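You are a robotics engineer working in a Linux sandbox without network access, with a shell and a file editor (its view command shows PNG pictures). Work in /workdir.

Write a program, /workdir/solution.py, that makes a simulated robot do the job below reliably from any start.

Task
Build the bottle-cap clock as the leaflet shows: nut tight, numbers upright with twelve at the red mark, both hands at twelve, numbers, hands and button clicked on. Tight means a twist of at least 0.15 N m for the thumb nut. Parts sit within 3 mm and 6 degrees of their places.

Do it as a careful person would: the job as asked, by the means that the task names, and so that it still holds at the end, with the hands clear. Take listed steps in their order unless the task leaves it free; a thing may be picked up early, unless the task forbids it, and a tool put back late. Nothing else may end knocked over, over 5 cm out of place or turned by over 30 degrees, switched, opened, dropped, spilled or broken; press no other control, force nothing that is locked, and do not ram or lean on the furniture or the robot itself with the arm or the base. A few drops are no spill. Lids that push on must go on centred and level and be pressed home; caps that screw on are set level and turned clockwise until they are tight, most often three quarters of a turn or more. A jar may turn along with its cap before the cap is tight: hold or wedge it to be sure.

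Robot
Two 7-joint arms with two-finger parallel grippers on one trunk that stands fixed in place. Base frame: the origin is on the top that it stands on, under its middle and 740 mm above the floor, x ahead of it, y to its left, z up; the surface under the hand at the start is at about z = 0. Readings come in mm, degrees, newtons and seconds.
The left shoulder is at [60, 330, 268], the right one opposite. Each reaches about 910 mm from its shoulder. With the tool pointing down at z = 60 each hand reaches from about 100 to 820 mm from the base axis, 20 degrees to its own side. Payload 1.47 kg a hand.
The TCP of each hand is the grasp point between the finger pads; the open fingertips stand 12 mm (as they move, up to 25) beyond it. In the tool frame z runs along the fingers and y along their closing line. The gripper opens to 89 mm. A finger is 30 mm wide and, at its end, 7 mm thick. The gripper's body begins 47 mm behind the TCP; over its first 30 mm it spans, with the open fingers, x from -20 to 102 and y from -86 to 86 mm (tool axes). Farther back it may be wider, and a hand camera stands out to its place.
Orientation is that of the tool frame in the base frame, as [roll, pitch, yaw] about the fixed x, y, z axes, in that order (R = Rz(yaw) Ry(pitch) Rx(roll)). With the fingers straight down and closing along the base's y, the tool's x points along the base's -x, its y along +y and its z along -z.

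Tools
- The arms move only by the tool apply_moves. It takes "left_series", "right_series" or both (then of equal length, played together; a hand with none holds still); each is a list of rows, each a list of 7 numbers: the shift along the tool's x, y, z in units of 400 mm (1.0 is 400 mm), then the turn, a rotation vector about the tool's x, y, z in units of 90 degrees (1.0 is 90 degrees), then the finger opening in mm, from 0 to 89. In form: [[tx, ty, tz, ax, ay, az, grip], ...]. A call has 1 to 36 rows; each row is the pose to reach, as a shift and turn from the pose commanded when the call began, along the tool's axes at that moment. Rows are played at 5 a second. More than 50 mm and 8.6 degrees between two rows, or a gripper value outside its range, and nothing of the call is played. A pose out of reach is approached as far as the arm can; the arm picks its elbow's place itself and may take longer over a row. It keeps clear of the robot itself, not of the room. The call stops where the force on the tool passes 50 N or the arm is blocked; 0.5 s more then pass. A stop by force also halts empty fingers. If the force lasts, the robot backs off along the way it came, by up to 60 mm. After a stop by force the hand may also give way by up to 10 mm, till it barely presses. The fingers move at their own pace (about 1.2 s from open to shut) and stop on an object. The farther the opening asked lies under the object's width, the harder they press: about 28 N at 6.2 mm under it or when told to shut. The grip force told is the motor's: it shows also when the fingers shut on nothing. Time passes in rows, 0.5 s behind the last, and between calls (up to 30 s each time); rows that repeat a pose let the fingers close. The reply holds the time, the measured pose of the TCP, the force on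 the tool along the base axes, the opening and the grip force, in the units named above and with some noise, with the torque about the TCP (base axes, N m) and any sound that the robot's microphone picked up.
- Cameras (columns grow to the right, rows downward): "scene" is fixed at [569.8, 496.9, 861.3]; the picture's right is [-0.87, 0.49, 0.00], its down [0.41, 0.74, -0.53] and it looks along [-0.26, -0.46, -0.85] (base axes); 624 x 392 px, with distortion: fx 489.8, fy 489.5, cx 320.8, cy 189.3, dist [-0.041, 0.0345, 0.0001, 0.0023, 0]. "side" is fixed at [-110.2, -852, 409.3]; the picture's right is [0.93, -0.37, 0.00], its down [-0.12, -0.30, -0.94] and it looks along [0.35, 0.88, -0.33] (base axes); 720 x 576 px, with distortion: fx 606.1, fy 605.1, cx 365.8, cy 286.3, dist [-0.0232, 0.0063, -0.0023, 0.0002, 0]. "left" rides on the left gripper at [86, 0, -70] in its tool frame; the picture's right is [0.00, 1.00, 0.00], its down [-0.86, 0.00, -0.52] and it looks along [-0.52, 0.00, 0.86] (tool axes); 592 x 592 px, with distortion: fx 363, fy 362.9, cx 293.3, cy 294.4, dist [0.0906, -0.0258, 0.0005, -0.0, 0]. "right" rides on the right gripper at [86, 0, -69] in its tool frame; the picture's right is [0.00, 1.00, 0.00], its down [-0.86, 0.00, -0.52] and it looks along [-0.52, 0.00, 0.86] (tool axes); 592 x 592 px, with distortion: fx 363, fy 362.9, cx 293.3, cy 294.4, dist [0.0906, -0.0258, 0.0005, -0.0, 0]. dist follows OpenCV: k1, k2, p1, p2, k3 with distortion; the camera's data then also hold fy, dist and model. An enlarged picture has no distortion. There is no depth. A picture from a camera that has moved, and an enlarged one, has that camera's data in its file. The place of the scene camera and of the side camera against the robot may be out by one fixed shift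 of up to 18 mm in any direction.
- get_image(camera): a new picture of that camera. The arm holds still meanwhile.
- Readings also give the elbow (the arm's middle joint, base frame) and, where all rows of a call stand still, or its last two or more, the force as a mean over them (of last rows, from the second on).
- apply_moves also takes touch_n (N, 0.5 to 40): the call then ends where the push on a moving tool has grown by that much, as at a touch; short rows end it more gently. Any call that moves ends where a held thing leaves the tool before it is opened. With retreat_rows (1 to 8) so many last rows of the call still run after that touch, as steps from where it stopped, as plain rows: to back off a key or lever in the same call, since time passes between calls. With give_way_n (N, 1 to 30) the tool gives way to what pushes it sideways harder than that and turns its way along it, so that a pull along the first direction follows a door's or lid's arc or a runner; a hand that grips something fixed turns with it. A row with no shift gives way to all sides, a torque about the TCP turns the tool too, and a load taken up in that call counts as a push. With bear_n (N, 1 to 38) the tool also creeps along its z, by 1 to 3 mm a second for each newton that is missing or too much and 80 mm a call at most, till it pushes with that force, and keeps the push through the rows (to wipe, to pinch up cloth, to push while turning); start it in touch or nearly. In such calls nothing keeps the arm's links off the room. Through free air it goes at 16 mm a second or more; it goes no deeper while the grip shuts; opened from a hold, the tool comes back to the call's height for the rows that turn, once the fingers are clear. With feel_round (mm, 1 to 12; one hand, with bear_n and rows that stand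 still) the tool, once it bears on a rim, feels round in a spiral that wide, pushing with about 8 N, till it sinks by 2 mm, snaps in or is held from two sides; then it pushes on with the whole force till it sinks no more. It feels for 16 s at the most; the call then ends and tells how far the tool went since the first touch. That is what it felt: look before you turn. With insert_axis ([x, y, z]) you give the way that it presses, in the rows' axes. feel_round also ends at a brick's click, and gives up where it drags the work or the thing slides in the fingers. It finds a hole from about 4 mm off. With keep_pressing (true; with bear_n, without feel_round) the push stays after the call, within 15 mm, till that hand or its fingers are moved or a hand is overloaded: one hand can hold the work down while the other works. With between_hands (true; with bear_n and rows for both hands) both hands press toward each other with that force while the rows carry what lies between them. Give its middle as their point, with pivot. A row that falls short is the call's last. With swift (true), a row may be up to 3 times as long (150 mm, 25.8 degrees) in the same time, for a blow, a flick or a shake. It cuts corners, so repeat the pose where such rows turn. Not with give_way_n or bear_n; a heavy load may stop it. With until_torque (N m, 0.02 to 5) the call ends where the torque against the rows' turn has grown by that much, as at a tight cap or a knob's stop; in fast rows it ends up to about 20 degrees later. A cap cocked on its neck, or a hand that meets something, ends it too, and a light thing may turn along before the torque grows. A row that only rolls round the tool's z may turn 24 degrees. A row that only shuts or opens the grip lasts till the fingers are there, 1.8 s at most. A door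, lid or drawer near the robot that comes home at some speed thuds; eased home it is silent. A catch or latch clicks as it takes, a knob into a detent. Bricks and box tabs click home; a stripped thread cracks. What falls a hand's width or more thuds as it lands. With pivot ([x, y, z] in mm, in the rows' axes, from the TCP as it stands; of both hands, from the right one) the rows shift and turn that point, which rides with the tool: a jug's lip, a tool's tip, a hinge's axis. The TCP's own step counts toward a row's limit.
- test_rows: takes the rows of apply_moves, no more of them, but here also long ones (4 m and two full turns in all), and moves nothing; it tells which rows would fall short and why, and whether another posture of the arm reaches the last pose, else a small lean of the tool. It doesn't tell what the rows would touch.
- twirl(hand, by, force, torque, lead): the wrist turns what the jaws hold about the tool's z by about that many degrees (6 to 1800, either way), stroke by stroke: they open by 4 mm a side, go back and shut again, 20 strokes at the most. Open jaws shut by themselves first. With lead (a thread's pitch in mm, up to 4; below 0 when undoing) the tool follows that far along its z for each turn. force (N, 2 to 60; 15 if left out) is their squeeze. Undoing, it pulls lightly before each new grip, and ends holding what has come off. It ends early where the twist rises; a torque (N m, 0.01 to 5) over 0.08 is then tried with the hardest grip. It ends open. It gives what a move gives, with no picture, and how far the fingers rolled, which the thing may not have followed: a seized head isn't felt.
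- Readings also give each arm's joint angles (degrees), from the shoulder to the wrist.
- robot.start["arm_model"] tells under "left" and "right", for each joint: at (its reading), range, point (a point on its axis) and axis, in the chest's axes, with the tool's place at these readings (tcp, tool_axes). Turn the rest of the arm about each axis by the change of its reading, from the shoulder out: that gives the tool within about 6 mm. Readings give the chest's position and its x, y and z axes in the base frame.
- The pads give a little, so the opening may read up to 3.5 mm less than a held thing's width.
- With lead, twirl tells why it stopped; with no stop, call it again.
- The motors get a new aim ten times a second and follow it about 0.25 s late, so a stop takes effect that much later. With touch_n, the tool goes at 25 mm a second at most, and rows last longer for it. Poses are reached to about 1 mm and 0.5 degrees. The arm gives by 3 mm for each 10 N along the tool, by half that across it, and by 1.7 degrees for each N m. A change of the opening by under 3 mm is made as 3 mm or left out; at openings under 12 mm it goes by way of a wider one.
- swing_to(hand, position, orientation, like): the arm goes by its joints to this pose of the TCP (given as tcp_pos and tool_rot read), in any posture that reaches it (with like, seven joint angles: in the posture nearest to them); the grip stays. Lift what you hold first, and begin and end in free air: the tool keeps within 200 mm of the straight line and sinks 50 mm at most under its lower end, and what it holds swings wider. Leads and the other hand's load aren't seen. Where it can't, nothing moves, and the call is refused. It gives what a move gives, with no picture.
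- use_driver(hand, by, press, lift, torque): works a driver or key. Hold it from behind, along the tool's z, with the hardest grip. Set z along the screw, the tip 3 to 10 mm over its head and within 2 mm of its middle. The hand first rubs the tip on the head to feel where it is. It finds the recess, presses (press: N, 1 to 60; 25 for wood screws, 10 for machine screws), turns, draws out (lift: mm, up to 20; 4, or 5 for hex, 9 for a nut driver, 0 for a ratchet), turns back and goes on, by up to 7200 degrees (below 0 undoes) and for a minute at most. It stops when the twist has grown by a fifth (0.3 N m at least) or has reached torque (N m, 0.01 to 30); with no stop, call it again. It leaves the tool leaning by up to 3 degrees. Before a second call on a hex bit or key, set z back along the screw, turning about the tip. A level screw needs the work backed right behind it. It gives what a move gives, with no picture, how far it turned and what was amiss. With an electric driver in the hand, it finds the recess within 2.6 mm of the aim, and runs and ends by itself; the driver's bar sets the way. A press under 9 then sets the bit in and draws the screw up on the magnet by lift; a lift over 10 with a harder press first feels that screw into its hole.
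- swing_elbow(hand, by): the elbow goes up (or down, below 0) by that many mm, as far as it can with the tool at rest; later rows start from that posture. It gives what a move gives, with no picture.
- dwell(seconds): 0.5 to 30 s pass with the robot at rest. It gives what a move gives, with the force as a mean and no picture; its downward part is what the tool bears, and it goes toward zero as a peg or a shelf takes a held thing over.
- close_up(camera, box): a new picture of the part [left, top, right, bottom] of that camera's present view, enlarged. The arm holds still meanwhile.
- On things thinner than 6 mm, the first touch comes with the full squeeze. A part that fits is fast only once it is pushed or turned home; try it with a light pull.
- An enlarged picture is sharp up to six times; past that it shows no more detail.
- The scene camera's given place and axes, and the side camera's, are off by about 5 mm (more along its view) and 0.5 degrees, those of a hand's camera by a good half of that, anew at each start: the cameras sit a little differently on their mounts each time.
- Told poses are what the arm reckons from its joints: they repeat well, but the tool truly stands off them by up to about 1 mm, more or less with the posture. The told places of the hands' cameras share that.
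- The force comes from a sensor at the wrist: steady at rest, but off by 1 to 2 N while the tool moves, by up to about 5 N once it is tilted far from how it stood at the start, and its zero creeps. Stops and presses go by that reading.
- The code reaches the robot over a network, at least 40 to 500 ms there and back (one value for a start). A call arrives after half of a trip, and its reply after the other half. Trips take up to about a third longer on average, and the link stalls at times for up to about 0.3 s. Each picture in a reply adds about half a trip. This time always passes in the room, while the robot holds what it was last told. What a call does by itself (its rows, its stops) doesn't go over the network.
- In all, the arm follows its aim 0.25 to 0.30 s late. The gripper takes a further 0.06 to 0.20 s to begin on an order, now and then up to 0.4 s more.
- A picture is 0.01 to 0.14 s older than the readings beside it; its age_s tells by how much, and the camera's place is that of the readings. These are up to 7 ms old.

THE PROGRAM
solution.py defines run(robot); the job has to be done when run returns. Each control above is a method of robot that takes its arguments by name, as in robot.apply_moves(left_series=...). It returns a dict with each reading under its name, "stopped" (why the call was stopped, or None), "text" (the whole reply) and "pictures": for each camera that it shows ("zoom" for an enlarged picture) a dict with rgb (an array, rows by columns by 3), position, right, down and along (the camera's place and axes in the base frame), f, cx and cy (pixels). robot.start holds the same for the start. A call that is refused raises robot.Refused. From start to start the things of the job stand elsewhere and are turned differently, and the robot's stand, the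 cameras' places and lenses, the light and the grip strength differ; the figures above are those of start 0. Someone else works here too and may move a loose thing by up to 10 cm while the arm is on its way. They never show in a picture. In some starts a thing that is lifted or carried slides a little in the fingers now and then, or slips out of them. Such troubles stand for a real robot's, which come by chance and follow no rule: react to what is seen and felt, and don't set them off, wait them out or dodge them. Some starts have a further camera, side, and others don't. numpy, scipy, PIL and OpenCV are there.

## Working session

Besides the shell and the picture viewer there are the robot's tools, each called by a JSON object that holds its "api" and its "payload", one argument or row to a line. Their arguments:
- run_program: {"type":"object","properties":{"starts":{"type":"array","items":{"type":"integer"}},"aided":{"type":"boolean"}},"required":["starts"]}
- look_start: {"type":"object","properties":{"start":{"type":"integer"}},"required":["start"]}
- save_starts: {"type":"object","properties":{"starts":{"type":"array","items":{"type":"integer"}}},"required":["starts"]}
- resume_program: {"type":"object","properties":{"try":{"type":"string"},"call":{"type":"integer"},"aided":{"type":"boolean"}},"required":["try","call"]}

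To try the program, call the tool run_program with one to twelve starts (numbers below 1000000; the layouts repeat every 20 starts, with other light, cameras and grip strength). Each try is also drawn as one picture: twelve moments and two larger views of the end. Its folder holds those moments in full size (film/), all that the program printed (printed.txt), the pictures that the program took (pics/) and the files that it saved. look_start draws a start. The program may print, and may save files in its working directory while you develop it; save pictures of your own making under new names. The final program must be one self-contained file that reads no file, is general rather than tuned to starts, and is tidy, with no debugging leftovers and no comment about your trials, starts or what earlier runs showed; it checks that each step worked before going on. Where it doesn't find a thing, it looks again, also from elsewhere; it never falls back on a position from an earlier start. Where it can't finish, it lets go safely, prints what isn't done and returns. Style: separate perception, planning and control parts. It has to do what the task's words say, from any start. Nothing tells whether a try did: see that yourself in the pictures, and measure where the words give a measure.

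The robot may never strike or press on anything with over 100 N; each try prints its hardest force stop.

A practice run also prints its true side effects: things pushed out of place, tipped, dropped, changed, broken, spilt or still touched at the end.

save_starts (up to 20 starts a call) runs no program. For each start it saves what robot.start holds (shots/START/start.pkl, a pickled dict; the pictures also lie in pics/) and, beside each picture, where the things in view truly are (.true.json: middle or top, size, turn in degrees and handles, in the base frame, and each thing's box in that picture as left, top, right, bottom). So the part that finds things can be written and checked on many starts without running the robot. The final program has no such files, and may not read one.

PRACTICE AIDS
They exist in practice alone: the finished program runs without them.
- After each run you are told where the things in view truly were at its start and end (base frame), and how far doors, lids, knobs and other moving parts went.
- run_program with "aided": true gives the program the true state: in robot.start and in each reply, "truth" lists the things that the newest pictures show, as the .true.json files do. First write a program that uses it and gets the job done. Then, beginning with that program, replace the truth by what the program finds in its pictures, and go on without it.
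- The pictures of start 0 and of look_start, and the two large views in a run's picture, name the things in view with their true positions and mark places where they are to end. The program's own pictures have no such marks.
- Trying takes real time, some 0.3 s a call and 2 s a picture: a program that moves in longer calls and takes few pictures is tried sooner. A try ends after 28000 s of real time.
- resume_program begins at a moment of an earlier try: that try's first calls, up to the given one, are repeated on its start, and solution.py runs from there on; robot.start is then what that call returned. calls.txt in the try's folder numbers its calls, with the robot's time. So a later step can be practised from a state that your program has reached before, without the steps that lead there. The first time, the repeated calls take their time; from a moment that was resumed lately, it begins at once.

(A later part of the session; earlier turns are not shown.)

```bash
cd /workdir && cat src/p5_control.py src/p6_looking.py
```

```text
# ---------------------------------------------------------------------------
# Control: one arm with its fingers and its camera
# ---------------------------------------------------------------------------

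STIFFNESS = 3.3  # N at most for each mm that the arm is told to go beyond a touch
THREAD_PITCH = 1.0


class Arm:
    def __init__(self, robot, side):
        self.robot, self.side = robot, side
        self.chain = Chain(robot.start, side)
        self.lens = Lens()
        self.load, self.clicked = None, False
        self.note(robot.start)
        self.reckon()
        self.opening = min(self.width, 89.0)
        self.camera = robot.start["pictures"][side]
        self.mount = inverse(self.tool) @ told_pose(self.camera)

    def note(self, reply):
        rotation = Rotation.from_euler("xyz", reply[f"{self.side}_tool_rot"], degrees=True)
        self.tool = frame(reply[f"{self.side}_tcp_pos"], rotation.as_matrix())
        self.angles = np.array(reply[f"{self.side}_joint angles"])
        self.force = np.array(reply[f"{self.side}_contact_force"])
        self.width = reply[f"{self.side}_gripper_width"]
        self.reply = reply
        self.listen(reply)

    def listen(self, reply):
        self.clicked |= bool(re.search(r"heard.*(snap|click)", reply["text"]))

    def reckon(self, aim=None):
        """Keeps track of the commanded pose, from which rows count; the tool strays about it a little."""
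        self.readings = 1 if aim is None else min(self.readings + 1, 6)
        self.aim = self.tool if aim is None else aim @ motion(six_of(inverse(aim) @ self.tool) / self.readings)

    def rows(self, poses):
        """The rows that lead through the poses; their turns run on past half a circle."""
        rows, before = [], np.zeros(3)
        for pose in poses:
            six = six_of(inverse(self.aim) @ pose)
            before = min((six[3:] - extra * unit(six[3:]) for extra in (0, 360)), key=lambda way: length(way - before))
            rows.append([*map(float, six[:3] / 400), *map(float, before / 90), self.opening])
        return {f"{self.side}_series": rows}

    def play(self, poses, pace=40.0, rest=0, **options):
        """Moves through the poses, pace mm a row at most; tells why it was stopped, if it was."""
        steps = subdivide([self.aim, *poses], pace)
        steps += steps[-1:] * rest
        while steps:
            count = 1
            while count < min(len(steps), 36) and gap_between(self.aim, steps[count])[1] < 165:
                count += 1
            start, end = self.aim, steps[count - 1]
            self.note(self.robot.apply_moves(**self.rows(steps[:count]), **options))
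            if self.reply["stopped"] and "touch_n" in options:
                way = unit(place_of(end) - place_of(start))
                self.aim = frame(place_of(start) + way * (way @ (place_of(self.tool) - place_of(start))), end[:3, :3])
            elif self.reply["stopped"] or "bear_n" in options or gap_between(self.tool, end)[0] > 2:
                self.reckon()
            elif gap_between(start, end)[0] > 10:
                self.reckon(end)
            else:
                self.aim = end
            if self.reply["stopped"]:
                return self.reply["stopped"]
            steps = steps[count:]
        return None

    def rehearse(self, poses):
        """What the robot says of a way through the poses, without moving."""
        reply = self.robot.test_rows(**self.rows(poses[::math.ceil(len(poses) / 30)] + poses[-1:]))
        self.listen(reply)
        return reply["text"]

    def follow(self, way, pace=40.0):
        """Moves along a way that should be free; tells whether the arm got to its end."""
        stopped = self.play(way, pace, rest=1)
        if stopped:
            raise Trouble(f"the {self.side} arm was {stopped.split(';')[0]}")
        distance, angle = gap_between(self.tool, way[-1])
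        return distance < 4 and angle < 4

    def move(self, pose, pace=40.0):
        if not self.follow([pose], pace):
            raise Trouble(f"the {self.side} arm fell short of its goal")

    def back_off(self, way, pace=15.0):
        """Shifts the tool; where the robot stands in its own way, the wrist unwinds or a load also moves aside."""
        sense = np.sign(self.chain.polar(self.tool, self.angles)[5])
        asides = [far * heading(angle) for far in (15, 40) for angle in (0, 45, -45, 90, -90)] if self.load else []
        goals = [frame(way + aside) @ self.aim for aside in (0, *asides)]
        goals += [goals[0] @ turn(z=sense * unwinding) for unwinding in (10, 25, 50, 90)]
        goal = next((goal for goal in goals if "fall short" not in self.rehearse(subdivide([self.aim, goal], pace))), goals[0])
        self.move(goal, pace)

    def feel_to(self, pose, push=3.0, pace=3.0):
        """Moves gently toward a pose until something pushes back; tells how many mm are left."""
        way = unit(place_of(pose) - place_of(self.aim))
        self.play([pose], pace, touch_n=push)
        return float(way @ (place_of(pose) - place_of(self.tool)))

    def press(self, force):
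        """From a touch, pushes down harder and harder until it clicks or has this force, and eases off again."""
        touch, unloaded = self.aim, self.force[2]
        for _ in range(6):
            missing = force - (self.force[2] - unloaded)
            if self.clicked or missing < 2:
                break
            self.bear(shift(z=-min(missing, 15) / STIFFNESS - 0.5) @ self.aim, 1.0)
        self.bear(shift(z=-0.5) @ touch, 3.0)

    def bear(self, pose, pace):
        """Commands a pose against something that holds the tool back."""
        self.note(self.robot.apply_moves(**self.rows(subdivide([self.aim, pose], pace) + [pose] * 2)))
        self.aim = pose
        if self.reply["stopped"]:
            self.reckon()
            if self.load or "left the tool" not in self.reply["stopped"]:
                raise Trouble(f"a press was {self.reply['stopped'].split(';')[0]}")

    def screw(self, by, torque):
        """Turns what stands between the jaws, following its thread; tells whether it became tight."""
        self.note(self.robot.twirl(hand=self.side, by=by, force=15, torque=torque, lead=math.copysign(THREAD_PITCH, by)))
        self.opening = self.width
        tight = "rose to the torque" in (self.reply["stopped"] or "")
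        self.reckon()
        return tight

    def way_to(self, goal, obstacles=()):
        """A clear way to the goal that the arm can follow, or None."""
        cloud = hand_cloud(round(self.width if self.load else max(self.width, self.opening)))
        if self.load:
            cloud += part_cloud(self.load.part).moved(self.load.hold)
        ways = routes(self.chain, self.aim, self.angles, goal, cloud, obstacles, low=bool(self.load) and self.load.part is not DIAL)
        for way in itertools.islice(ways, 6):
            verdict = self.rehearse(way)
            if "fall short" not in verdict:
                return way
            if "no clear posture reaches the last pose" in verdict:
                break
        return None

    def reach_any(self, goals, obstacles):
        """Goes to the first of the goals that the arm can get to; tells whether there was one."""
        ways = (self.way_to(goal, obstacles) for goal in goals)
        return any(way and self.follow(way) for way in ways)

    def travel(self, goal, obstacles):
        if not self.reach_any([goal, goal], obstacles):
            raise Trouble(f"the {self.side} arm found no clear way")

    def swing(self, goal):
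        """Goes by the joints, through free air, and ends with the elbow up."""
        angles = self.chain.solve(goal)
        if angles is None:
            raise Trouble(f"a pose is out of the {self.side} arm's reach")
        orientation = Rotation.from_matrix(goal[:3, :3]).as_euler("xyz", degrees=True)
        self.note(self.robot.swing_to(hand=self.side, position=place_of(goal).tolist(),
                                      orientation=orientation.tolist(), like=angles.tolist()))
        self.wait()
        self.reckon()

    def is_holding(self):
        return -4 < self.width - self.load.width < 2

    def wait(self, seconds=0.5):
        self.note(self.robot.dwell(seconds=seconds))

    def set_fingers(self, opening):
        self.opening = float(np.clip(opening, 0, 89))
        self.play([self.aim], rest=1)

    def look(self, point=None, size=None):
        """A view of a field size mm wide around a point, or of all that the camera sees."""
        rows, columns = self.camera["rgb"].shape[:2]
        window = [0, 0, columns, rows]
        if point is not None:
            seen = carry(inverse(self.tool @ self.mount @ self.lens.offset), point)
            flat = seen[:2] / max(seen[2], 1.0)
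            flat *= 1 + self.camera["dist"][0] * min(flat @ flat, 1.0)
            half = np.clip(self.camera["f"] * size / 2 / max(seen[2], 1.0), columns / 12, min(rows, columns) / 2)
            middle = np.clip(flat * self.camera["f"] + (self.camera["cx"], self.camera["cy"]),
                             half, (columns - half, rows - half))
            window = [*(middle - half), *(middle + half)]
        reply = self.robot.close_up(camera=self.side, box=[float(edge) for edge in window])
        self.listen(reply)
        return View(reply["pictures"]["zoom"], self.lens, self.tool, finger_solids(self.width))


@dataclass
class Load:
    """A part in the fingers, its width there, its pose in the tool's frame, and where it came from."""
    part: Part
    width: float
    hold: np.ndarray
    source: np.ndarray


def subdivide(poses, pace, sweep=8.0):
    """The poses after the first, with steps between them of at most pace mm and sweep degrees."""
    steps = []
    for before, after in zip(poses, poses[1:]):
        six = six_of(inverse(before) @ after)
        count = max(1, math.ceil(max(length(six[:3]) / pace, length(six[3:]) / sweep)))
        steps += [before @ motion(six * k / count) for k in range(1, count + 1)]
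    return steps


# ---------------------------------------------------------------------------
# Control: two arms that take turns, and looking for things with them
# ---------------------------------------------------------------------------

# Rounds of views from high above: the arm, and its camera's x and y.
SURVEYS = ((("left", 300, 370), ("left", 300, 30), ("right", 300, -400)),
           (("right", 370, -520), ("right", 380, -200), ("left", 380, 120), ("left", 350, 420)))
SURVEY_HEIGHT, WIDE_HEIGHT, CLOSE_HEIGHT = 520.0, 290.0, 75.0
LEAST_MERIT = 0.1
LOOSE_PARTS = (WASHER, NUT, HOUR_HAND, MINUTE_HAND, BUTTON)


class Crew:
    """Both arms; one works at a time while the other keeps out of its way."""

    def __init__(self, robot):
        self.arms = {side: Arm(robot, side) for side in ("left", "right")}
        self.bench = Bench([arm.chain for arm in self.arms.values()])
        self.arm = self.arms["left"]
        self.calibrated_on = {}
        self.overviews = []
        self.last_seen = {}

    @property
    def chains(self):
        return [self.arm.chain] + [arm.chain for arm in self.arms.values() if arm is not self.arm]

    @property
    def clicked(self):
        """Whether a click was heard since this was last unset."""
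        return any(arm.clicked for arm in self.arms.values())

    @clicked.setter
    def clicked(self, value):
        for arm in self.arms.values():
            arm.clicked = value

    def use(self, chain):
        for arm in self.arms.values():
            if arm.chain is chain:
                self.arm = arm
            else:
                self.park(arm)

    def use_for(self, *points):
        """Sets to work the arm that reaches the points best, with its camera calibrated."""
        def effort(chain):
            tools = [pointing_down(point, bearing(point - chain.foot)) for point in points]
            return sum(strain(chain, tool) for tool in tools) + 0.6 * (chain is not self.arm.chain)

        self.use(min(self.chains, key=effort))
        self.calibrate()

    def park(self, arm):
        goal = parking_pose(arm.chain, self.bench)
        if gap_between(arm.tool, goal)[0] > 30:
            self.rise(arm)
            arm.swing(goal)

    def rise(self, arm):
        """Lifts the tool into free air."""
        azimuth, radius, z, *_, roll = arm.chain.polar(arm.tool, arm.angles)
        stands = (azimuth, np.clip(radius, 270, 430)), (np.clip(azimuth, -45, 45), 300), (0, 350)
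        goals = [arm.chain.from_polar((*stand, 260, 0, 0, roll)) for stand in stands]
        if z < 220 and not arm.reach_any(goals, self.obstacles()):
            raise Trouble(f"the {arm.side} arm found no clear way up")

    def freshen(self):
        """Brings the arm back into its usual posture, elbow up."""
        self.rise(self.arm)
        azimuth, radius, z, *_ = self.arm.chain.polar(self.arm.tool)
        self.arm.swing(self.arm.chain.from_polar((azimuth, np.clip(radius, 270, 400), max(z, 280), 0, 0, 0)))

    def obstacles(self):
        return self.bench.obstacles()

    def visit(self, point, height, rolls):
        """Takes the camera to a vantage near each roll in turn, beginning at the nearer end."""
        arm, obstacles = self.arm, self.obstacles()
        arm.opening = max(arm.opening, 89.0 if height > 150 else 60.0)
        now = arm.chain.polar(arm.tool, arm.angles)[5]
        visited = []
        for roll in sorted(rolls, reverse=abs(max(rolls) - now) < abs(min(rolls) - now)):
            if arm.reach_any(itertools.islice(vantages(arm, point, height, roll, visited, obstacles), 8), obstacles):
                visited.append(arm.tool)
                yield arm

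    def look_from(self, point, height, rolls, size=None):
        """Views of a point from as many sides as there are rolls, or from two at least."""
        views = [arm.look(point if size else None, size) for arm in self.visit(point, height, rolls)]
        if len(views) < min(len(rolls), 2):
            raise Trouble(f"the {self.arm.side} arm has no vantage of {np.round(point)}")
        return views

    def go_look(self, point, height, roll=0):
        """Takes the camera to one vantage of a point."""
        if not any(self.visit(point, height, (roll,))):
            raise Trouble(f"the {self.arm.side} arm has no vantage of {np.round(point)}")

    def survey(self, stands):
        """Views of the whole table from high above."""
        views = []
        for side, x, y in stands:
            self.use(self.arms[side].chain)
            self.rise(self.arm)
            self.arm.swing(overhead_pose(self.arm, (x, min(y, self.bench.ends[1] - 25), SURVEY_HEIGHT)))
            self.arm.set_fingers(89)
            if not self.arm.lens.cast.any():
                self.arm.lens.learn_cast(self.arm.look())
            views.append(self.arm.look())
        return views

    def get_bearings(self):
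        """Finds the large things, the papers and the movement."""
        bench, views = self.bench, []
        for stands in SURVEYS:
            views += self.survey(stands)
            bench.set_ends(*table_ends(views))
            for thing in (CRADLE, DIAL, TRAY, STRIP):
                taken = [bench.solids(other)[0] for other in bench.poses]
                pose = bench.poses.get(thing, find_large(views, thing, RISER_TOP * (thing is DIAL), taken))
                if pose is not None:
                    bench.poses[thing] = pose
            missing = [thing.name for thing in (CRADLE, DIAL, TRAY, STRIP) if thing not in bench.poses]
            if not missing:
                break
        else:
            raise Trouble(f"not found: {', '.join(missing)}")
        bench.poses[DIAL] = facing_right_way(views, DIAL, bench.poses[DIAL])
        bench.stands = [RISER.moved(shift(z=-RISER_TOP) @ bench.poses[DIAL])]
        for chain, other in itertools.permutations(self.chains):
            chain.neighbour = other.solids(parking_pose(other, bench))
        self.add_overviews(views)

    def add_overviews(self, views):
        """Learns from wide views where the papers stand and where the table is bare."""
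        self.overviews += views
        self.bench.papers = find_papers(self.overviews, self.bench.stands[:1] + self.bench.solids(DIAL)[:1])
        grid = map_grid((150, 560))
        roomy = bare_table(self.overviews, grid) > 45
        self.bench.bare_spots = list(grid[::5, ::5][roomy[::5, ::5]])

    def calibrate(self):
        """Measures how the working arm's camera sits, on the cradle or on the board once that lies there."""
        arm, bench = self.arm, self.bench
        thing = DIAL if DIAL in bench.fitted else CRADLE
        if self.calibrated_on.get(arm.side) is thing:
            return
        guess = level(bench.poses[thing])
        guess[2, 3] = CRADLE_SEAT * (thing is DIAL)
        point = carry(guess, thing.middle)
        views = [view for height, rolls in ((215, (0,)), (100, (-120, -40, 40, 120)))
                 for view in self.look_from(point, height, rolls, 1.15 * thing.size)]
        others = [solid for part in bench.fitted if part is not thing for solid in bench.solids(part)]
        own_poses = [find_near(view, thing, guess) for view in views]
        pose = calibrate(views, thing.shape, guess, own_poses, others)
        pose = facing_right_way(views, thing, pose)
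        if agreement(views, thing.shape, pose, None, others) < 0.45:
            raise Trouble(f"the {arm.side} camera does not show the {thing.name} as expected")
        bench.move(thing, pose)
        self.calibrated_on[arm.side] = thing

    def see(self, part, guess, spread):
        """The part's pose near the guess, from where the camera stands; None if it isn't there."""
        point = carry(guess, part.middle)
        view = self.arm.look(point, 1.15 * part.size + 16)
        pose, shown = pose_about(view, part, guess, spread, self.bench.near(point, part))
        return pose if shown > WELL_SEEN + 0.1 * (part in HANDS) else None

    def see_on_shaft(self, hand):
        """The pose of a hand on the shaft, from where the camera stands; None if it isn't there."""
        seat = self.bench.seat(hand)
        view = self.arm.look(place_of(seat), 2 * hand.size)
        pose, shown = hand_on_shaft(view, hand, seat, self.bench.near(place_of(seat), hand))
        return pose if shown > FULLY_SEEN else None

    def check_base(self):
        """Measures anew the cradle, or the board once that lies on it, from where the camera stands."""
        arm, bench = self.arm, self.bench
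        thing = DIAL if DIAL in bench.fitted else CRADLE
        others = [solid for part in bench.fitted if part is not thing for solid in bench.solids(part)]
        if arm.load:
            others += [solid.moved(arm.tool @ arm.load.hold) for solid in arm.load.part.shape.solids]
        view = arm.look(carry(bench.poses[thing], thing.middle), 1.05 * thing.size)
        pose = fit([view], thing.shape, bench.poses[thing], (2, 2, 0.5, 0.1, 0.1, 0.7), (3, 2, 1.4, 1, 0.6), None, others)
        if agreement([view], thing.shape, pose, None, others) < 0.4:
            raise Trouble(f"the {thing.name} does not show where it was")
        bench.move(thing, pose)

    def measure_shaft(self):
        """Measures where the movement's shaft stands."""
        bench = self.bench
        views = self.look_from(carry(bench.poses[MOVEMENT], (0, 0, 42)), 65, (-45, 45), 60)
        self.check_base()
        others = [solid for part in bench.fitted if part is not MOVEMENT for solid in bench.solids(part)]
        pose = fit(views, SHAFT, bench.poses[MOVEMENT], (2, 2, 0.5, 0, 0, 0), (2, 1.5, 1, 0.6, 0.4, 0.3), None, others)
        if agreement(views, SHAFT, pose, None, others) < 0.35:
            raise Trouble("the shaft does not show in the middle of the board")
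        bench.poses[MOVEMENT] = pose

    def wide_views(self, point, enlarged=False):
        """A wide view around a point, if an arm gets there, and four enlarged parts of it if asked for."""
        self.use_for(point)
        tiles = [(point + (x, y, 30), 150) for x, y in itertools.product((-50, 50), repeat=2) if enlarged]
        return [arm.look(*tile) for arm in self.visit(point, WIDE_HEIGHT, (0,)) for tile in [(), *tiles]]

    def take_stock(self):
        """Finds the loose parts about the strip and reads the caps on the tray."""
        bench = self.bench
        views = self.wide_views(place_of(bench.poses[STRIP]) + (30, 0, 0))
        for view in views:
            bench.poses[STRIP] = level(find_near(view, STRIP, bench.poses[STRIP], held=True))
        self.add_overviews(views)
        self.read_caps()
        for part in LOOSE_PARTS:
            self.find_in(views, part, [])
        if WASHER in bench.poses:
            x, y, z = place_of(bench.poses[WASHER])
            bench.stands += [turned_body([(radius, 0), (radius, max(z + top, 1))], 12, (x, y))
                             for radius, top in ((8.5, -1), (3.5, 7))]

    def read_caps(self):
        """Measures the tray, wherever it has got to, and reads the caps on its posts."""
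        bench = self.bench
        point = carry(bench.poses[TRAY], (0, 0, 25))
        self.use_for(point)
        unread = [cap for cap in CAPS if cap not in bench.fitted]
        for arm in self.visit(point, 210, (-90, 90)):
            view = arm.look(point, 280)
            bench.move(TRAY, level(find_near(view, TRAY, bench.poses[TRAY], held=True)))
            read = read_tray(view, bench.poses[TRAY])
            bench.poses.update({cap: read[cap] for cap in unread if cap in read})
            unread = [cap for cap in unread if cap not in read]
            if not unread:
                break

    def leads(self, views, part):
        """The points on the table at which the views may show the part, each with its merit."""
        bench = self.bench
        blobs = [blob for view in views for blob in blobs_of(view, part, bench.lookalikes(part))]
        if part in CAPS:
            blobs += [blob for view in views for blob in rims_on_board(view, part, bench.poses[DIAL], bench.on_board(part))]
        leads = [(merit, self.on_surface(view, pixel, part)) for merit, view, pixel in blobs if merit > LEAST_MERIT]
        return [(merit, point) for merit, point in leads if bench.ends[0] < point[1] < bench.ends[1]]

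    def find_in(self, views, part, in_vain, most_looks=3):
        """Takes close looks at the best leads of wide views; tells whether one was the part.

        Leads near the part's last place come first; those count less that were followed in vain before.
        """
        if part is DIAL:
            return self.find_board(views)
        leads = [(merit * 0.3 ** sum(length(point - other) < 25 for other in in_vain), point)
                 for merit, point in self.leads(views, part)]
        last = place_of(self.last_seen.get(part, self.bench.poses[CRADLE]))
        reach = 200 if part in self.last_seen else math.inf
        tried = []
        for merit, point in sorted(leads, key=lambda lead: -lead[0] / (1 + length(lead[1] - last) / reach)):
            if merit > LEAST_MERIT and len(tried) < most_looks and all(length(point - other) > 25 for other in tried):
                tried.append(point)
                if self.locate(part, point):
                    return True
        in_vain += tried
        return False

    def on_surface(self, view, pixel, part):
        """The point just above whatever lies under a pixel."""
        points = np.array([view.at_height(pixel, z) for z in range(70, 0, -2)])
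        gaps = np.min([solid.distance(points) for solid in self.bench.obstacles(part)], axis=0)
        return points[np.argmax((gaps < 4) | (points[:, 2] < 5))]

    def locate(self, part, point):
        """Measures from three sides how a part lies near the point; tells whether it is there.

        The nut looks the same from both ends; its top is taken to be where it was last.
        """
        bench = self.bench
        self.use_for(point, place_of(bench.poses[CRADLE]))
        views = [arm.look(point, 1.3 * part.size + 55) for arm in self.visit(point, CLOSE_HEIGHT + part.size / 2, (-90, 0, 90))]
        others = bench.near(point - 5 * UP, part)
        pose = pose_near(views, part, point, bench.lookalikes(part), others) if len(views) > 1 else None
        if pose is None:
            return False
        top = self.last_seen[part][:3, 2] if part is NUT and part in self.last_seen else UP
        if part in (WASHER, NUT) and pose[:3, 2] @ top < 0:
            pose = part.turned_over(pose)
        if tilt_of(pose) < 4:
            pose = refine(views, part, level(pose), (1, 1, 1, 0, 0, 2), 1, others)[0]
        bench.poses[part] = pose
        if bench.lies_on(TRAY, point):
            self.check_tray(views, point)
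        return True

    def check_tray(self, views, point):
        """Measures the posts and the caps about a point of the tray in close views."""
        bench = self.bench
        others = bench.near(point * (1, 1, 0), TRAY)
        pose = fit(views, POSTS, bench.poses[TRAY], (1.5, 1.5, 0, 0, 0, 0.3), (2, 1.4, 1, 0.6), None, others)
        if agreement(views, POSTS, pose, None, others) > 0.4:
            bench.poses[TRAY] = pose
        for cap in CAPS:
            if cap in bench.poses and length(place_of(bench.poses[cap]) - point) < 55:
                pose, shown = refine(views, cap, bench.poses[cap], (1.5, 1.5, 1, 3, 3, 5), 2, bench.near(point, cap))
                if shown > FULLY_SEEN:
                    bench.poses[cap] = pose

    def find_board(self, views):
        guess = find_large(views, DIAL, RISER_TOP)
        if guess is None:
            return False
        point = carry(guess, DIAL.middle)
        self.use_for(point, place_of(self.bench.poses[CRADLE]))
        views = self.look_from(point, 210, (-60, 60), 330)
        pose = fit(views, DIAL.shape, find_near(views[-1], DIAL, guess), (5, 5, 15, 5, 5, 3), (6, 4, 3, 2, 1.4, 1, 0.6))
        if agreement(views, DIAL.shape, pose) < WELL_SEEN:
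            return False
        self.bench.poses[DIAL] = facing_right_way(views, DIAL, level(pose) if tilt_of(pose) < 1 else pose)
        return True

    def forget(self, part, pose):
        """Notes that a part has to be looked for, and where to begin."""
        self.bench.poses.pop(part, None)
        self.last_seen[part] = pose

    def search(self, part):
        """Looks for a part where it was last seen, then where it may have got to, then everywhere."""
        bench = self.bench
        bench.poses.pop(part, None)
        if part in CAPS:
            self.read_caps()
        in_vain = []
        if part in bench.poses or (part not in self.last_seen and self.find_in(self.overviews, part, in_vain, 1)):
            return
        for pose in [self.last_seen.get(part, self.arm.tool)] + [bench.poses[thing] for thing in (CRADLE, STRIP, TRAY)]:
            views = self.wide_views(place_of(pose) * (1, 1, 0), enlarged=part not in (MOVEMENT, DIAL))
            if self.find_in(views, part, in_vain):
                return
        for stands in SURVEYS:
            if self.find_in(self.survey(stands), part, in_vain):
                return
        raise Missing(f"the {part.name} is nowhere to be seen")
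```

```bash
cd /workdir && cat src/p7_handling.py src/p8_job.py
```

```text
# ---------------------------------------------------------------------------
# Control: taking a part up, carrying it and putting it down
# ---------------------------------------------------------------------------

SQUEEZE, STRADDLE = 8.0, 9.5
TOUCH, CLICK_FORCE = 3.5, 32.0
NUDGES = [np.zeros(3)] * 2 + [radius * heading(angle) for radius, first in ((0.7, 0), (1.5, 45))
                              for angle in range(first, 360, 90)]


def way_out(tool):
    """The direction nearest to up in which open fingers pass by what is between them."""
    return unit(UP - tool[:3, 1] * tool[2, 1])


class Handler(Crew):
    def __init__(self, robot):
        super().__init__(robot)
        self.setbacks = 0

    def plan(self, part, targets, most_effort):
        """The best plan that an arm can follow, or None; its arm is set to work.

        For every second setback of the present step one plan is passed over.
        """
        source = self.bench.poses[part]
        source = shift(z=-min(carry(source, part.corners)[:, 2].min(), 0)) @ source
        refused, chosen = [], []
        for plan in plan_moves(self.chains, part, source, targets, self.bench.obstacles(part), most_effort):
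            ends = source @ plan.grasp, plan.target @ plan.grasp
            if all(chain is not plan.chain or wrists_apart(end, tool) for chain, tool in refused for end in ends):
                self.use(plan.chain)
                out_of_reach = [(plan.chain, end) for end in ends if self.arm.way_to(shift(z=HOVER) @ end) is None]
                refused += out_of_reach
                chosen += [] if out_of_reach else [plan]
                if len(chosen) > self.setbacks // 2 or len(refused) > 10:
                    break
        if not chosen:
            return None
        self.use(chosen[-1].chain)
        self.calibrate()
        return chosen[-1]

    def take(self, part, plan):
        """Goes over the part, makes sure that it is still there, grips it and lifts it."""
        arm, bench = self.arm, self.bench
        source = bench.poses[part]
        out = way_out(source @ plan.grasp)
        arm.opening = plan.grip.width + plan.room
        arm.travel(frame(out * (2 * HOVER if part is DIAL else HOVER)) @ source @ plan.grasp, self.obstacles())
        spread = (2, 2, 0.3, 0, 0, 3) if tilt_of(source) < 1 else (1, 1, 1, 1, 1, 1)
        seen = self.see(part, source, spread)
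        if seen is None:
            self.forget(part, source)
            raise Trouble(f"the {part.name} is no longer where it was")
        grasp = seen @ plan.grasp
        bench.poses[part] = seen
        arm.move(frame(out * min(plan.grip.band[1] + 8, 20)) @ grasp)
        blocked = arm.feel_to(grasp, TOUCH, pace=1.5 if plan.grip.graze else 3) > 1.5 + plan.grip.graze
        self.forget(part, seen)
        if blocked:
            raise Trouble(f"the fingers met something on their way to the {part.name}")
        aside = bench.way_off_robot(part, seen)
        arm.load, self.clicked = Load(part, plan.grip.width, inverse(arm.tool) @ seen, frame(aside) @ seen), False
        arm.set_fingers(plan.grip.width - SQUEEZE)
        self.check_grip()
        gripped = arm.width
        arm.back_off(out * LIFT + aside, pace=8)
        if abs(arm.width - gripped) > 1.5:
            self.check_load()

    def check_grip(self):
        arm = self.arm
        part = arm.load.part
        self.last_seen[part] = arm.tool @ arm.load.hold
        if not arm.is_holding():
            arm.load = None
            raise Trouble(f"the {part.name} is not in the fingers; they read {arm.width} mm")

    def check_load(self):
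        """Measures how the part sits in the fingers."""
        arm, load = self.arm, self.arm.load
        self.check_grip()
        guess = arm.tool @ load.hold
        view = arm.look(carry(guess, load.part.middle), 1.15 * load.part.size + 16)
        pose, shown = pose_in_fingers(view, load.part, guess, carry(arm.tool, (0, 0, fingertip(arm.width) - 3)))
        if shown < WELL_SEEN:
            raise Trouble(f"the {load.part.name} does not sit in the fingers as it was taken")
        load.hold = inverse(arm.tool) @ pose

    def bring(self, pose):
        """Carries the load to this pose of its own."""
        self.arm.travel(pose @ inverse(self.arm.load.hold), self.obstacles())
        self.check_load()

    def release(self):
        """Opens the fingers a little; the part is taken to stay where it is."""
        arm, load = self.arm, self.arm.load
        self.bench.poses[load.part] = arm.tool @ load.hold
        arm.load = None
        arm.set_fingers(max(load.width, arm.width) + RELEASE_ROOM)

    def withdraw(self, by=HOVER):
        self.arm.move(frame(way_out(self.arm.aim) * by) @ self.arm.aim, pace=15)

    def set_down(self, pose):
        """From above, lowers the load to a pose or until it touches, and leaves it there."""
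        arm, part = self.arm, self.arm.load.part
        arm.feel_to(pose @ inverse(arm.load.hold), TOUCH)
        self.release()
        self.forget(part, pose)
        self.withdraw()

    def put_aside(self, part, point):
        """Sets a part down on the bare table near a point, more upright than it lay if need be; tells whether it could."""
        bench = self.bench
        spots = bench.free_spots(part, point)
        plans = (self.plan(part, resting_targets(part, spots, *way), 5)
                 for way in ways_to_rest(part, tilt_of(bench.poses[part])))
        plan = next(filter(None, plans), None)
        if plan:
            self.take(part, plan)
            self.bring(shift(z=20) @ plan.target)
            self.set_down(plan.target)
            self.relocate(part, shift(z=-carry(plan.target, part.corners)[:, 2].min()) @ plan.target)
        return plan is not None

    def relocate(self, part, pose):
        """Finds a part that has been left at about this pose."""
        self.forget(part, pose)
        if not self.locate(part, carry(pose, part.middle)):
            self.search(part)

    def make_room(self, part):
        """For a part that no grasp gets at, takes a loose neighbour away, or else draws the part into the open."""
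        bench = self.bench
        point = carry(bench.poses[part], part.shape.solids[0].corners.mean(axis=0))
        gaps = {other: min(solid.distance(point) for solid in bench.solids(other))
                for other in (NUT, *CAPS, *HANDS, BUTTON) if other in bench.poses and other not in (part, *bench.fitted)}
        if not any(gaps[other] < part.width / 2 + 15 and self.put_aside(other, point) for other in sorted(gaps, key=gaps.get)):
            self.drag(part)

    def drag(self, part):
        """Rests the shut fingers on a part and draws it along."""
        pose = self.bench.poses[part]
        drags = plan_drags(self.chains, part, pose, self.bench.obstacles(part))
        for chain, tool, way in itertools.islice(drags, 8 * self.setbacks, 8 * self.setbacks + 8):
            self.use(chain)
            self.calibrate()
            arm = self.arm
            arm.opening = 0.0
            if arm.reach_any([shift(z=20) @ tool], self.obstacles()):
                self.forget(part, pose)
                arm.feel_to(shift(z=-5) @ tool, TOUCH, pace=2)
                arm.bear(shift(z=-1.5) @ arm.aim, 1.0)
                arm.feel_to(frame(way) @ arm.aim, 12)
                arm.back_off(HOVER * UP)
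                return self.relocate(part, frame(way) @ pose)
        self.forget(part, pose)
        raise Trouble(f"the fingers cannot get at the {part.name}")

    def insert(self, part, spin):
        """Lowers the load into its seat, turned by spin; where it catches, tries again a little aside."""
        arm, seat = self.arm, SEATS[part]
        self.bring(shift(z=seat.mouth + 4 + part.size / 8) @ self.bench.seat(part) @ spin)
        if part is not DIAL:
            self.check_base()
        for nudge in NUDGES:
            goal = frame(nudge) @ self.bench.seat(part) @ spin @ inverse(arm.load.hold)
            arm.move(shift(z=seat.mouth + 2) @ goal, pace=5)
            arm.feel_to(shift(z=seat.drop - 0.5) @ goal, seat.push, pace=1.5)
            self.check_grip()
            if arm.tool[2, 3] - goal[2, 3] < seat.slack:
                return
            arm.move(shift(z=seat.mouth + 4) @ goal, pace=5)
            self.check_load()
        raise Trouble(f"the {part.name} catches above its seat")

    def upright_grasp(self, part, pose):
        """The tool's pose, straight down and turned as little as may be, for a part in its seat.

        On a cap the fingers close toward the shaft, where there are no neighbours.
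        """
        seat = self.bench.seat(part)
        step = 180 if part.period == 360 else part.period
        yaw = yaw_of(seat) + bearing(peg_place(part.number)) + 90 if part.number else yaw_of(pose @ part.grips[0].holds[0])
        yaw += step * round(wrap(yaw_of(self.arm.aim) - yaw) / step)
        return pointing_down((*seat[:2, 3], pose[2, 3] + (0 if part.number else 1.5) + fingertip(part.width)), yaw)

    def reach_round(self, part, pose):
        """Puts the open fingers on both sides of a part in its seat."""
        arm, grasp = self.arm, self.upright_grasp(part, pose)
        arm.opening = part.width + GRASP_ROOM
        distance, angle = gap_between(arm.aim, grasp)
        if distance > 4 or angle > 10:
            self.come_over(shift(z=15) @ grasp)
        if arm.feel_to(grasp, TOUCH) > 2:
            raise Trouble(f"the fingers met something beside the {part.name}")

    def come_over(self, tool):
        """Goes to a pose over the board; from near by it only rises first."""
        arm = self.arm
        if length(place_of(arm.aim) - place_of(tool)) > 60 or gap_between(arm.aim, tool)[1] > 45:
            arm.travel(tool, self.obstacles())
        else:
            self.withdraw(max(tool[2, 3] - arm.aim[2, 3], 0))
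            arm.move(tool, pace=15)

    def touch_top(self, part):
        """Brings the fingertips down on the top of a part in its seat.

        On a hand they stand on both sides of the shaft, and leave the blade in view.
        """
        arm, bench = self.arm, self.bench
        opening, yaw = (STRADDLE, yaw_of(bench.poses[part])) if part in HANDS else (0, yaw_of(arm.aim))
        tool = pointing_down(place_of(bench.seat(part)) + UP * (part.corners[:, 2].max() + fingertip(opening)), yaw)
        self.come_over(shift(z=7) @ tool)
        arm.set_fingers(opening)
        if arm.feel_to(shift(z=-1) @ tool, TOUCH, pace=1.5) > 5:
            raise Trouble(f"the {part.name} stands too high to be pressed home")

    def press_home(self, part):
        """From a touch, presses on the top of a part and lifts the fingers off it."""
        arm = self.arm
        arm.press(CLICK_FORCE)
        arm.play([shift(z=4) @ arm.aim])
        arm.set_fingers(part.width + GRASP_ROOM)
        self.withdraw(4)

    def put_back(self):
        """Sets the load down where it came from, or else as it hangs on the bare table."""
        arm, load = self.arm, self.arm.load
        hanging = frame(rotation=(arm.tool @ load.hold)[:3, :3])
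        hanging = shift(z=-carry(hanging, load.part.corners)[:, 2].min()) @ hanging
        for pose in [load.source] + [frame(spot) @ hanging for spot in self.bench.free_spots(load.part, place_of(arm.tool))]:
            if arm.reach_any([shift(z=HOVER) @ pose @ inverse(load.hold)], self.obstacles()):
                return self.set_down(pose)
        raise Trouble(f"the {arm.side} arm finds no place for the {load.part.name}")

    def let_go(self):
        """Frees the working arm: puts its load back where it came from and rises."""
        arm = self.arm
        arm.wait()
        arm.reckon()
        if arm.load and not arm.is_holding():
            self.forget(arm.load.part, arm.tool @ arm.load.hold)
            arm.load = None
        if arm.load and self.clicked:
            self.release()
        if arm.load:
            arm.back_off(way_out(arm.aim) * max(20, 100 - arm.aim[2, 3]))
            self.put_back()
        elif arm.aim[2, 3] < 130:
            arm.set_fingers(arm.width + RELEASE_ROOM)
            arm.back_off(way_out(arm.aim) * 50)
        self.freshen()


# ---------------------------------------------------------------------------
# The job: the steps of the leaflet
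# ---------------------------------------------------------------------------

LEAFLET = [MOVEMENT, DIAL, WASHER, NUT, *CAPS, HOUR_HAND, MINUTE_HAND, BUTTON]
NUT_TORQUE = 0.25
TRIES = 8


class Builder(Handler):
    def __init__(self, robot):
        super().__init__(robot)
        self.shaft_seen_by = None

    def steps(self):
        yield self.get_bearings
        for part in LEAFLET:
            if part is WASHER:
                yield self.take_stock
            yield functools.partial(self.fit, part)
        yield self.look_over

    def carry_out(self, step):
        """Does a step; after a setback the arm lets go and begins the step anew."""
        self.clicked = False
        for self.setbacks in range(TRIES):
            try:
                if self.setbacks:
                    self.let_go()
                return step()
            except Missing:
                raise
            except (Trouble, self.arm.robot.Refused) as trouble:
                print(f"Setback: {trouble}.")
        raise Trouble(f"a step failed {TRIES} times")

    def fit(self, part):
        """Gets a part from wherever it is into its seat and makes it fast."""
        bench = self.bench
        if part not in bench.poses or (part is DIAL and part not in self.last_seen):
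            self.search(part)
            self.last_seen[part] = bench.poses[part]
        if not self.sits(part):
            self.insert(part, self.fetch(part))
            if part is NUT and (inverse(bench.seat(NUT)) @ self.arm.tool @ self.arm.load.hold)[2, 3] < 2.5:
                self.reject_nut()
            if part is BUTTON:
                self.arm.press(12)
            self.release()
        if part is NUT:
            self.tighten()
        elif part in (*CAPS, *HANDS, BUTTON):
            self.click(part)
        self.confirm(part)
        bench.fitted.append(part)
        if part in (MOVEMENT, DIAL, NUT):
            self.shaft_seen_by = None

    def offset(self, part):
        """How far a part is from its seat: aside, above, tilted and turned."""
        pose = inverse(self.bench.seat(part)) @ self.bench.poses[part]
        return length(pose[:2, 3]), pose[2, 3], tilt_of(pose), wrap(yaw_of(pose), part.period)

    def sits(self, part):
        """Whether the part lies in its seat, if not yet fast; the movement and the board must not ride on a rim."""
        aside, above, tilt, turned = self.offset(part)
        if part in (MOVEMENT, DIAL):
            return aside < 2.5 and abs(above + math.radians(tilt) * part.size / 2) < 2.3 and abs(turned) < 4
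        return aside < 2.5 and -2.5 < above < SEATS[part].slack + 1.5 and tilt < 12 and (abs(turned) < 20 or part not in CAPS)

    def fetch(self, part):
        """Takes the part so that it can go into its seat, and tells by what it is to be turned there.

        A part that lies awry, or out of reach of such a grasp, is first set down on the bare table.
        """
        bench = self.bench
        for _ in range(8):
            source, seat = bench.poses[part], bench.seat(part)
            upright = tilt_of(source) < 5 or part in (WASHER, DIAL)
            plan = upright and self.plan(part, fixed_targets(part, seat), 3.5)
            if plan:
                if part not in (MOVEMENT, *CAPS) and self.shaft_seen_by is not self.arm:
                    self.measure_shaft()
                    self.shaft_seen_by = self.arm
                self.take(part, plan)
                return turn(z=yaw_of(inverse(seat) @ plan.target))
            if not self.put_aside(part, place_of((source + seat) / 2 if upright else source)):
                self.make_room(part)
        raise Trouble(f"the {part.name} does not come to lie upright")

    def see_seated(self, part, spread):
        """Measures a part in its seat from where the camera stands; None if it doesn't show."""
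        bench = self.bench
        pose = self.see_on_shaft(part) if part in HANDS else self.see(part, bench.poses[part], spread)
        if pose is not None:
            bench.poses[part] = pose
        return pose

    def inspect(self, part, spread):
        """Measures a part in its seat from where the camera stands, or else from other sides."""
        guess = self.bench.poses[part]
        near = length(place_of(self.arm.tool) - place_of(guess)) < 130 + part.size / 2
        steep = unit(place_of(self.arm.tool @ self.arm.mount) - place_of(guess))[2] > 0.5
        if near and steep and self.see_seated(part, spread) is not None:
            return
        self.withdraw(25 * near)
        for _ in self.visit(carry(guess, part.middle), CLOSE_HEIGHT + part.size / 2, (-60, 60)):
            if self.see_seated(part, spread) is not None:
                return
        self.forget(part, guess)
        raise Trouble(f"the {part.name} does not show in its seat")

    def over_seat(self, part, height):
        """The part's pose, set level and centred at a height over its seat."""
        return shift(z=height) @ self.bench.seat(part) @ turn(z=self.offset(part)[3])

    def tighten(self):
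        """Screws the nut down until the wrist feels that it is tight."""
        arm, bench = self.arm, self.bench
        idle = 0
        for _ in range(8):
            height = self.offset(NUT)[1]
            self.reach_round(NUT, self.over_seat(NUT, max(height, 0)))
            idle += height < 1.5
            if idle > 2:
                self.take_nut_off()
            start = arm.tool[2, 3]
            tight = arm.screw(1800, NUT_TORQUE)
            bench.poses[NUT] = self.over_seat(NUT, max(height + arm.tool[2, 3] - start, 0))
            if tight:
                self.withdraw()
                self.freshen()
                return
            self.inspect(NUT, (0.3, 0.3, 3, 1, 1, 10))
        raise Trouble("the nut does not become tight")

    def take_nut_off(self):
        """Grips a nut that spins freely on the washer, so that it is set aside and then turned over."""
        arm, bench = self.arm, self.bench
        pose = bench.poses.pop(NUT)
        spot = bench.free_spots(NUT, place_of(pose), 1)[0]
        arm.load = Load(NUT, NUT.width, inverse(arm.tool) @ pose, frame(spot, pose[:3, :3]))
        arm.set_fingers(NUT.width - SQUEEZE)
        self.reject_nut()

    def reject_nut(self):
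        """The thread only bites with the nut the right way up."""
        load = self.arm.load
        load.hold, load.source = NUT.turned_over(load.hold), NUT.turned_over(load.source)
        raise Trouble("the nut does not catch the thread this way up")

    def aim(self, part):
        """Brings a part in its seat down to its catch; a cap is also twisted until its number stands upright."""
        arm, bench = self.arm, self.bench
        for _ in range(5):
            self.inspect(part, (0.7, 0.7, 3, 4, 4, 6))
            if not self.sits(part):
                raise Trouble(f"the {part.name} does not sit in its place")
            _, above, _, turned = self.offset(part)
            if self.clicked or (above < 3.5 and (abs(turned) < 2.5 or part in HANDS)):
                return
            pose = self.over_seat(part, above)
            self.reach_round(part, pose)
            grasp = inverse(pose) @ arm.aim
            arm.set_fingers(part.width - SQUEEZE)
            arm.move(pose @ turn(z=-turned) @ grasp, pace=2)
            arm.feel_to(bench.seat(part) @ grasp, TOUCH, pace=1.5)
            bench.poses[part] = arm.tool @ inverse(grasp)
            arm.set_fingers(part.width + GRASP_ROOM)
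        raise Trouble(f"the {part.name} does not settle in its seat")

    def set_to_twelve(self, hand):
        """Turns a hand with the fingertips that rest on it; left loose, it would swing off again."""
        arm, seat = self.arm, self.bench.seat(hand)
        arm.move(shift(z=-1.5) @ arm.aim)
        for _ in range(6):
            if self.see_seated(hand, None) is None:
                raise Trouble(f"the {hand.name} does not show under the fingers")
            turned = self.offset(hand)[3]
            if abs(turned) < 1.2 or self.clicked:
                return
            arm.move(seat @ turn(z=-turned) @ inverse(seat) @ arm.aim)
        raise Trouble(f"the {hand.name} does not follow the fingers")

    def click(self, part):
        """Makes sure that a part points the right way and presses it home, unless it has clicked already."""
        if part is not BUTTON:
            self.aim(part)
        if not self.clicked:
            self.touch_top(part)
            if part in HANDS:
                self.set_to_twelve(part)
            self.press_home(part)
        if not self.clicked:
            raise Trouble(f"the {part.name} does not click")

    def confirm(self, part):
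        """Checks by a picture that the part is where it belongs."""
        arm, bench = self.arm, self.bench
        if arm.aim[2, 3] < 150:
            self.withdraw(max(SEATS[part].mouth, 20) if part is not DIAL else 70)
        if part in (MOVEMENT, DIAL, *CAPS):
            self.inspect(part, (1.5, 1.5, 1, 1, 1, 3))
        else:
            self.go_look(place_of(bench.poses[part]), CLOSE_HEIGHT)
            self.check_base()
            bench.poses[part] = self.over_seat(part, 0)
            self.inspect(part, (0.3, 0.3, 3, 2, 2, 10))
        aside, above, tilt, turned = self.offset(part)
        if not self.sits(part) or abs(above) > 2.5 or tilt > 6 or (abs(turned) > 5.5 and part.period == 360):
            raise Trouble(f"the {part.name} is {aside:.1f} mm aside, {above:.1f} mm high and turned by {turned:.0f} degrees")

    def look_over(self):
        """Checks in one last view that all the parts are still in place."""
        bench = self.bench
        self.go_look(carry(bench.poses[DIAL], DIAL.middle), 130)
        self.check_base()
        view = self.arm.look(carry(bench.poses[DIAL], DIAL.middle), 220)
        for part in (*CAPS, *HANDS, BUTTON):
            if refine([view], part, bench.poses[part], (1, 1, 0.3, 0, 0, 2), 1, bench.obstacles(part))[1] < 0.3:
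                print(f"The {part.name} does not show clearly in the last view.")

    def stand_clear(self):
        for arm in self.arms.values():
            self.park(arm)


def run(robot):
    builder = Builder(robot)
    try:
        for step in builder.steps():
            builder.carry_out(step)
        closing = [builder.stand_clear]
    except Trouble as trouble:
        print(f"Giving up: {trouble}.")
        closing = [builder.let_go, builder.stand_clear]
    for action in closing:
        try:
            action()
        except (Trouble, robot.Refused) as trouble:
            print(f"While clearing the hands: {trouble}.")
    undone = [part.name for part in LEAFLET if part not in builder.bench.fitted]
    print(f"Not fitted: {', '.join(undone)}." if undone else "The clock is built.")
```

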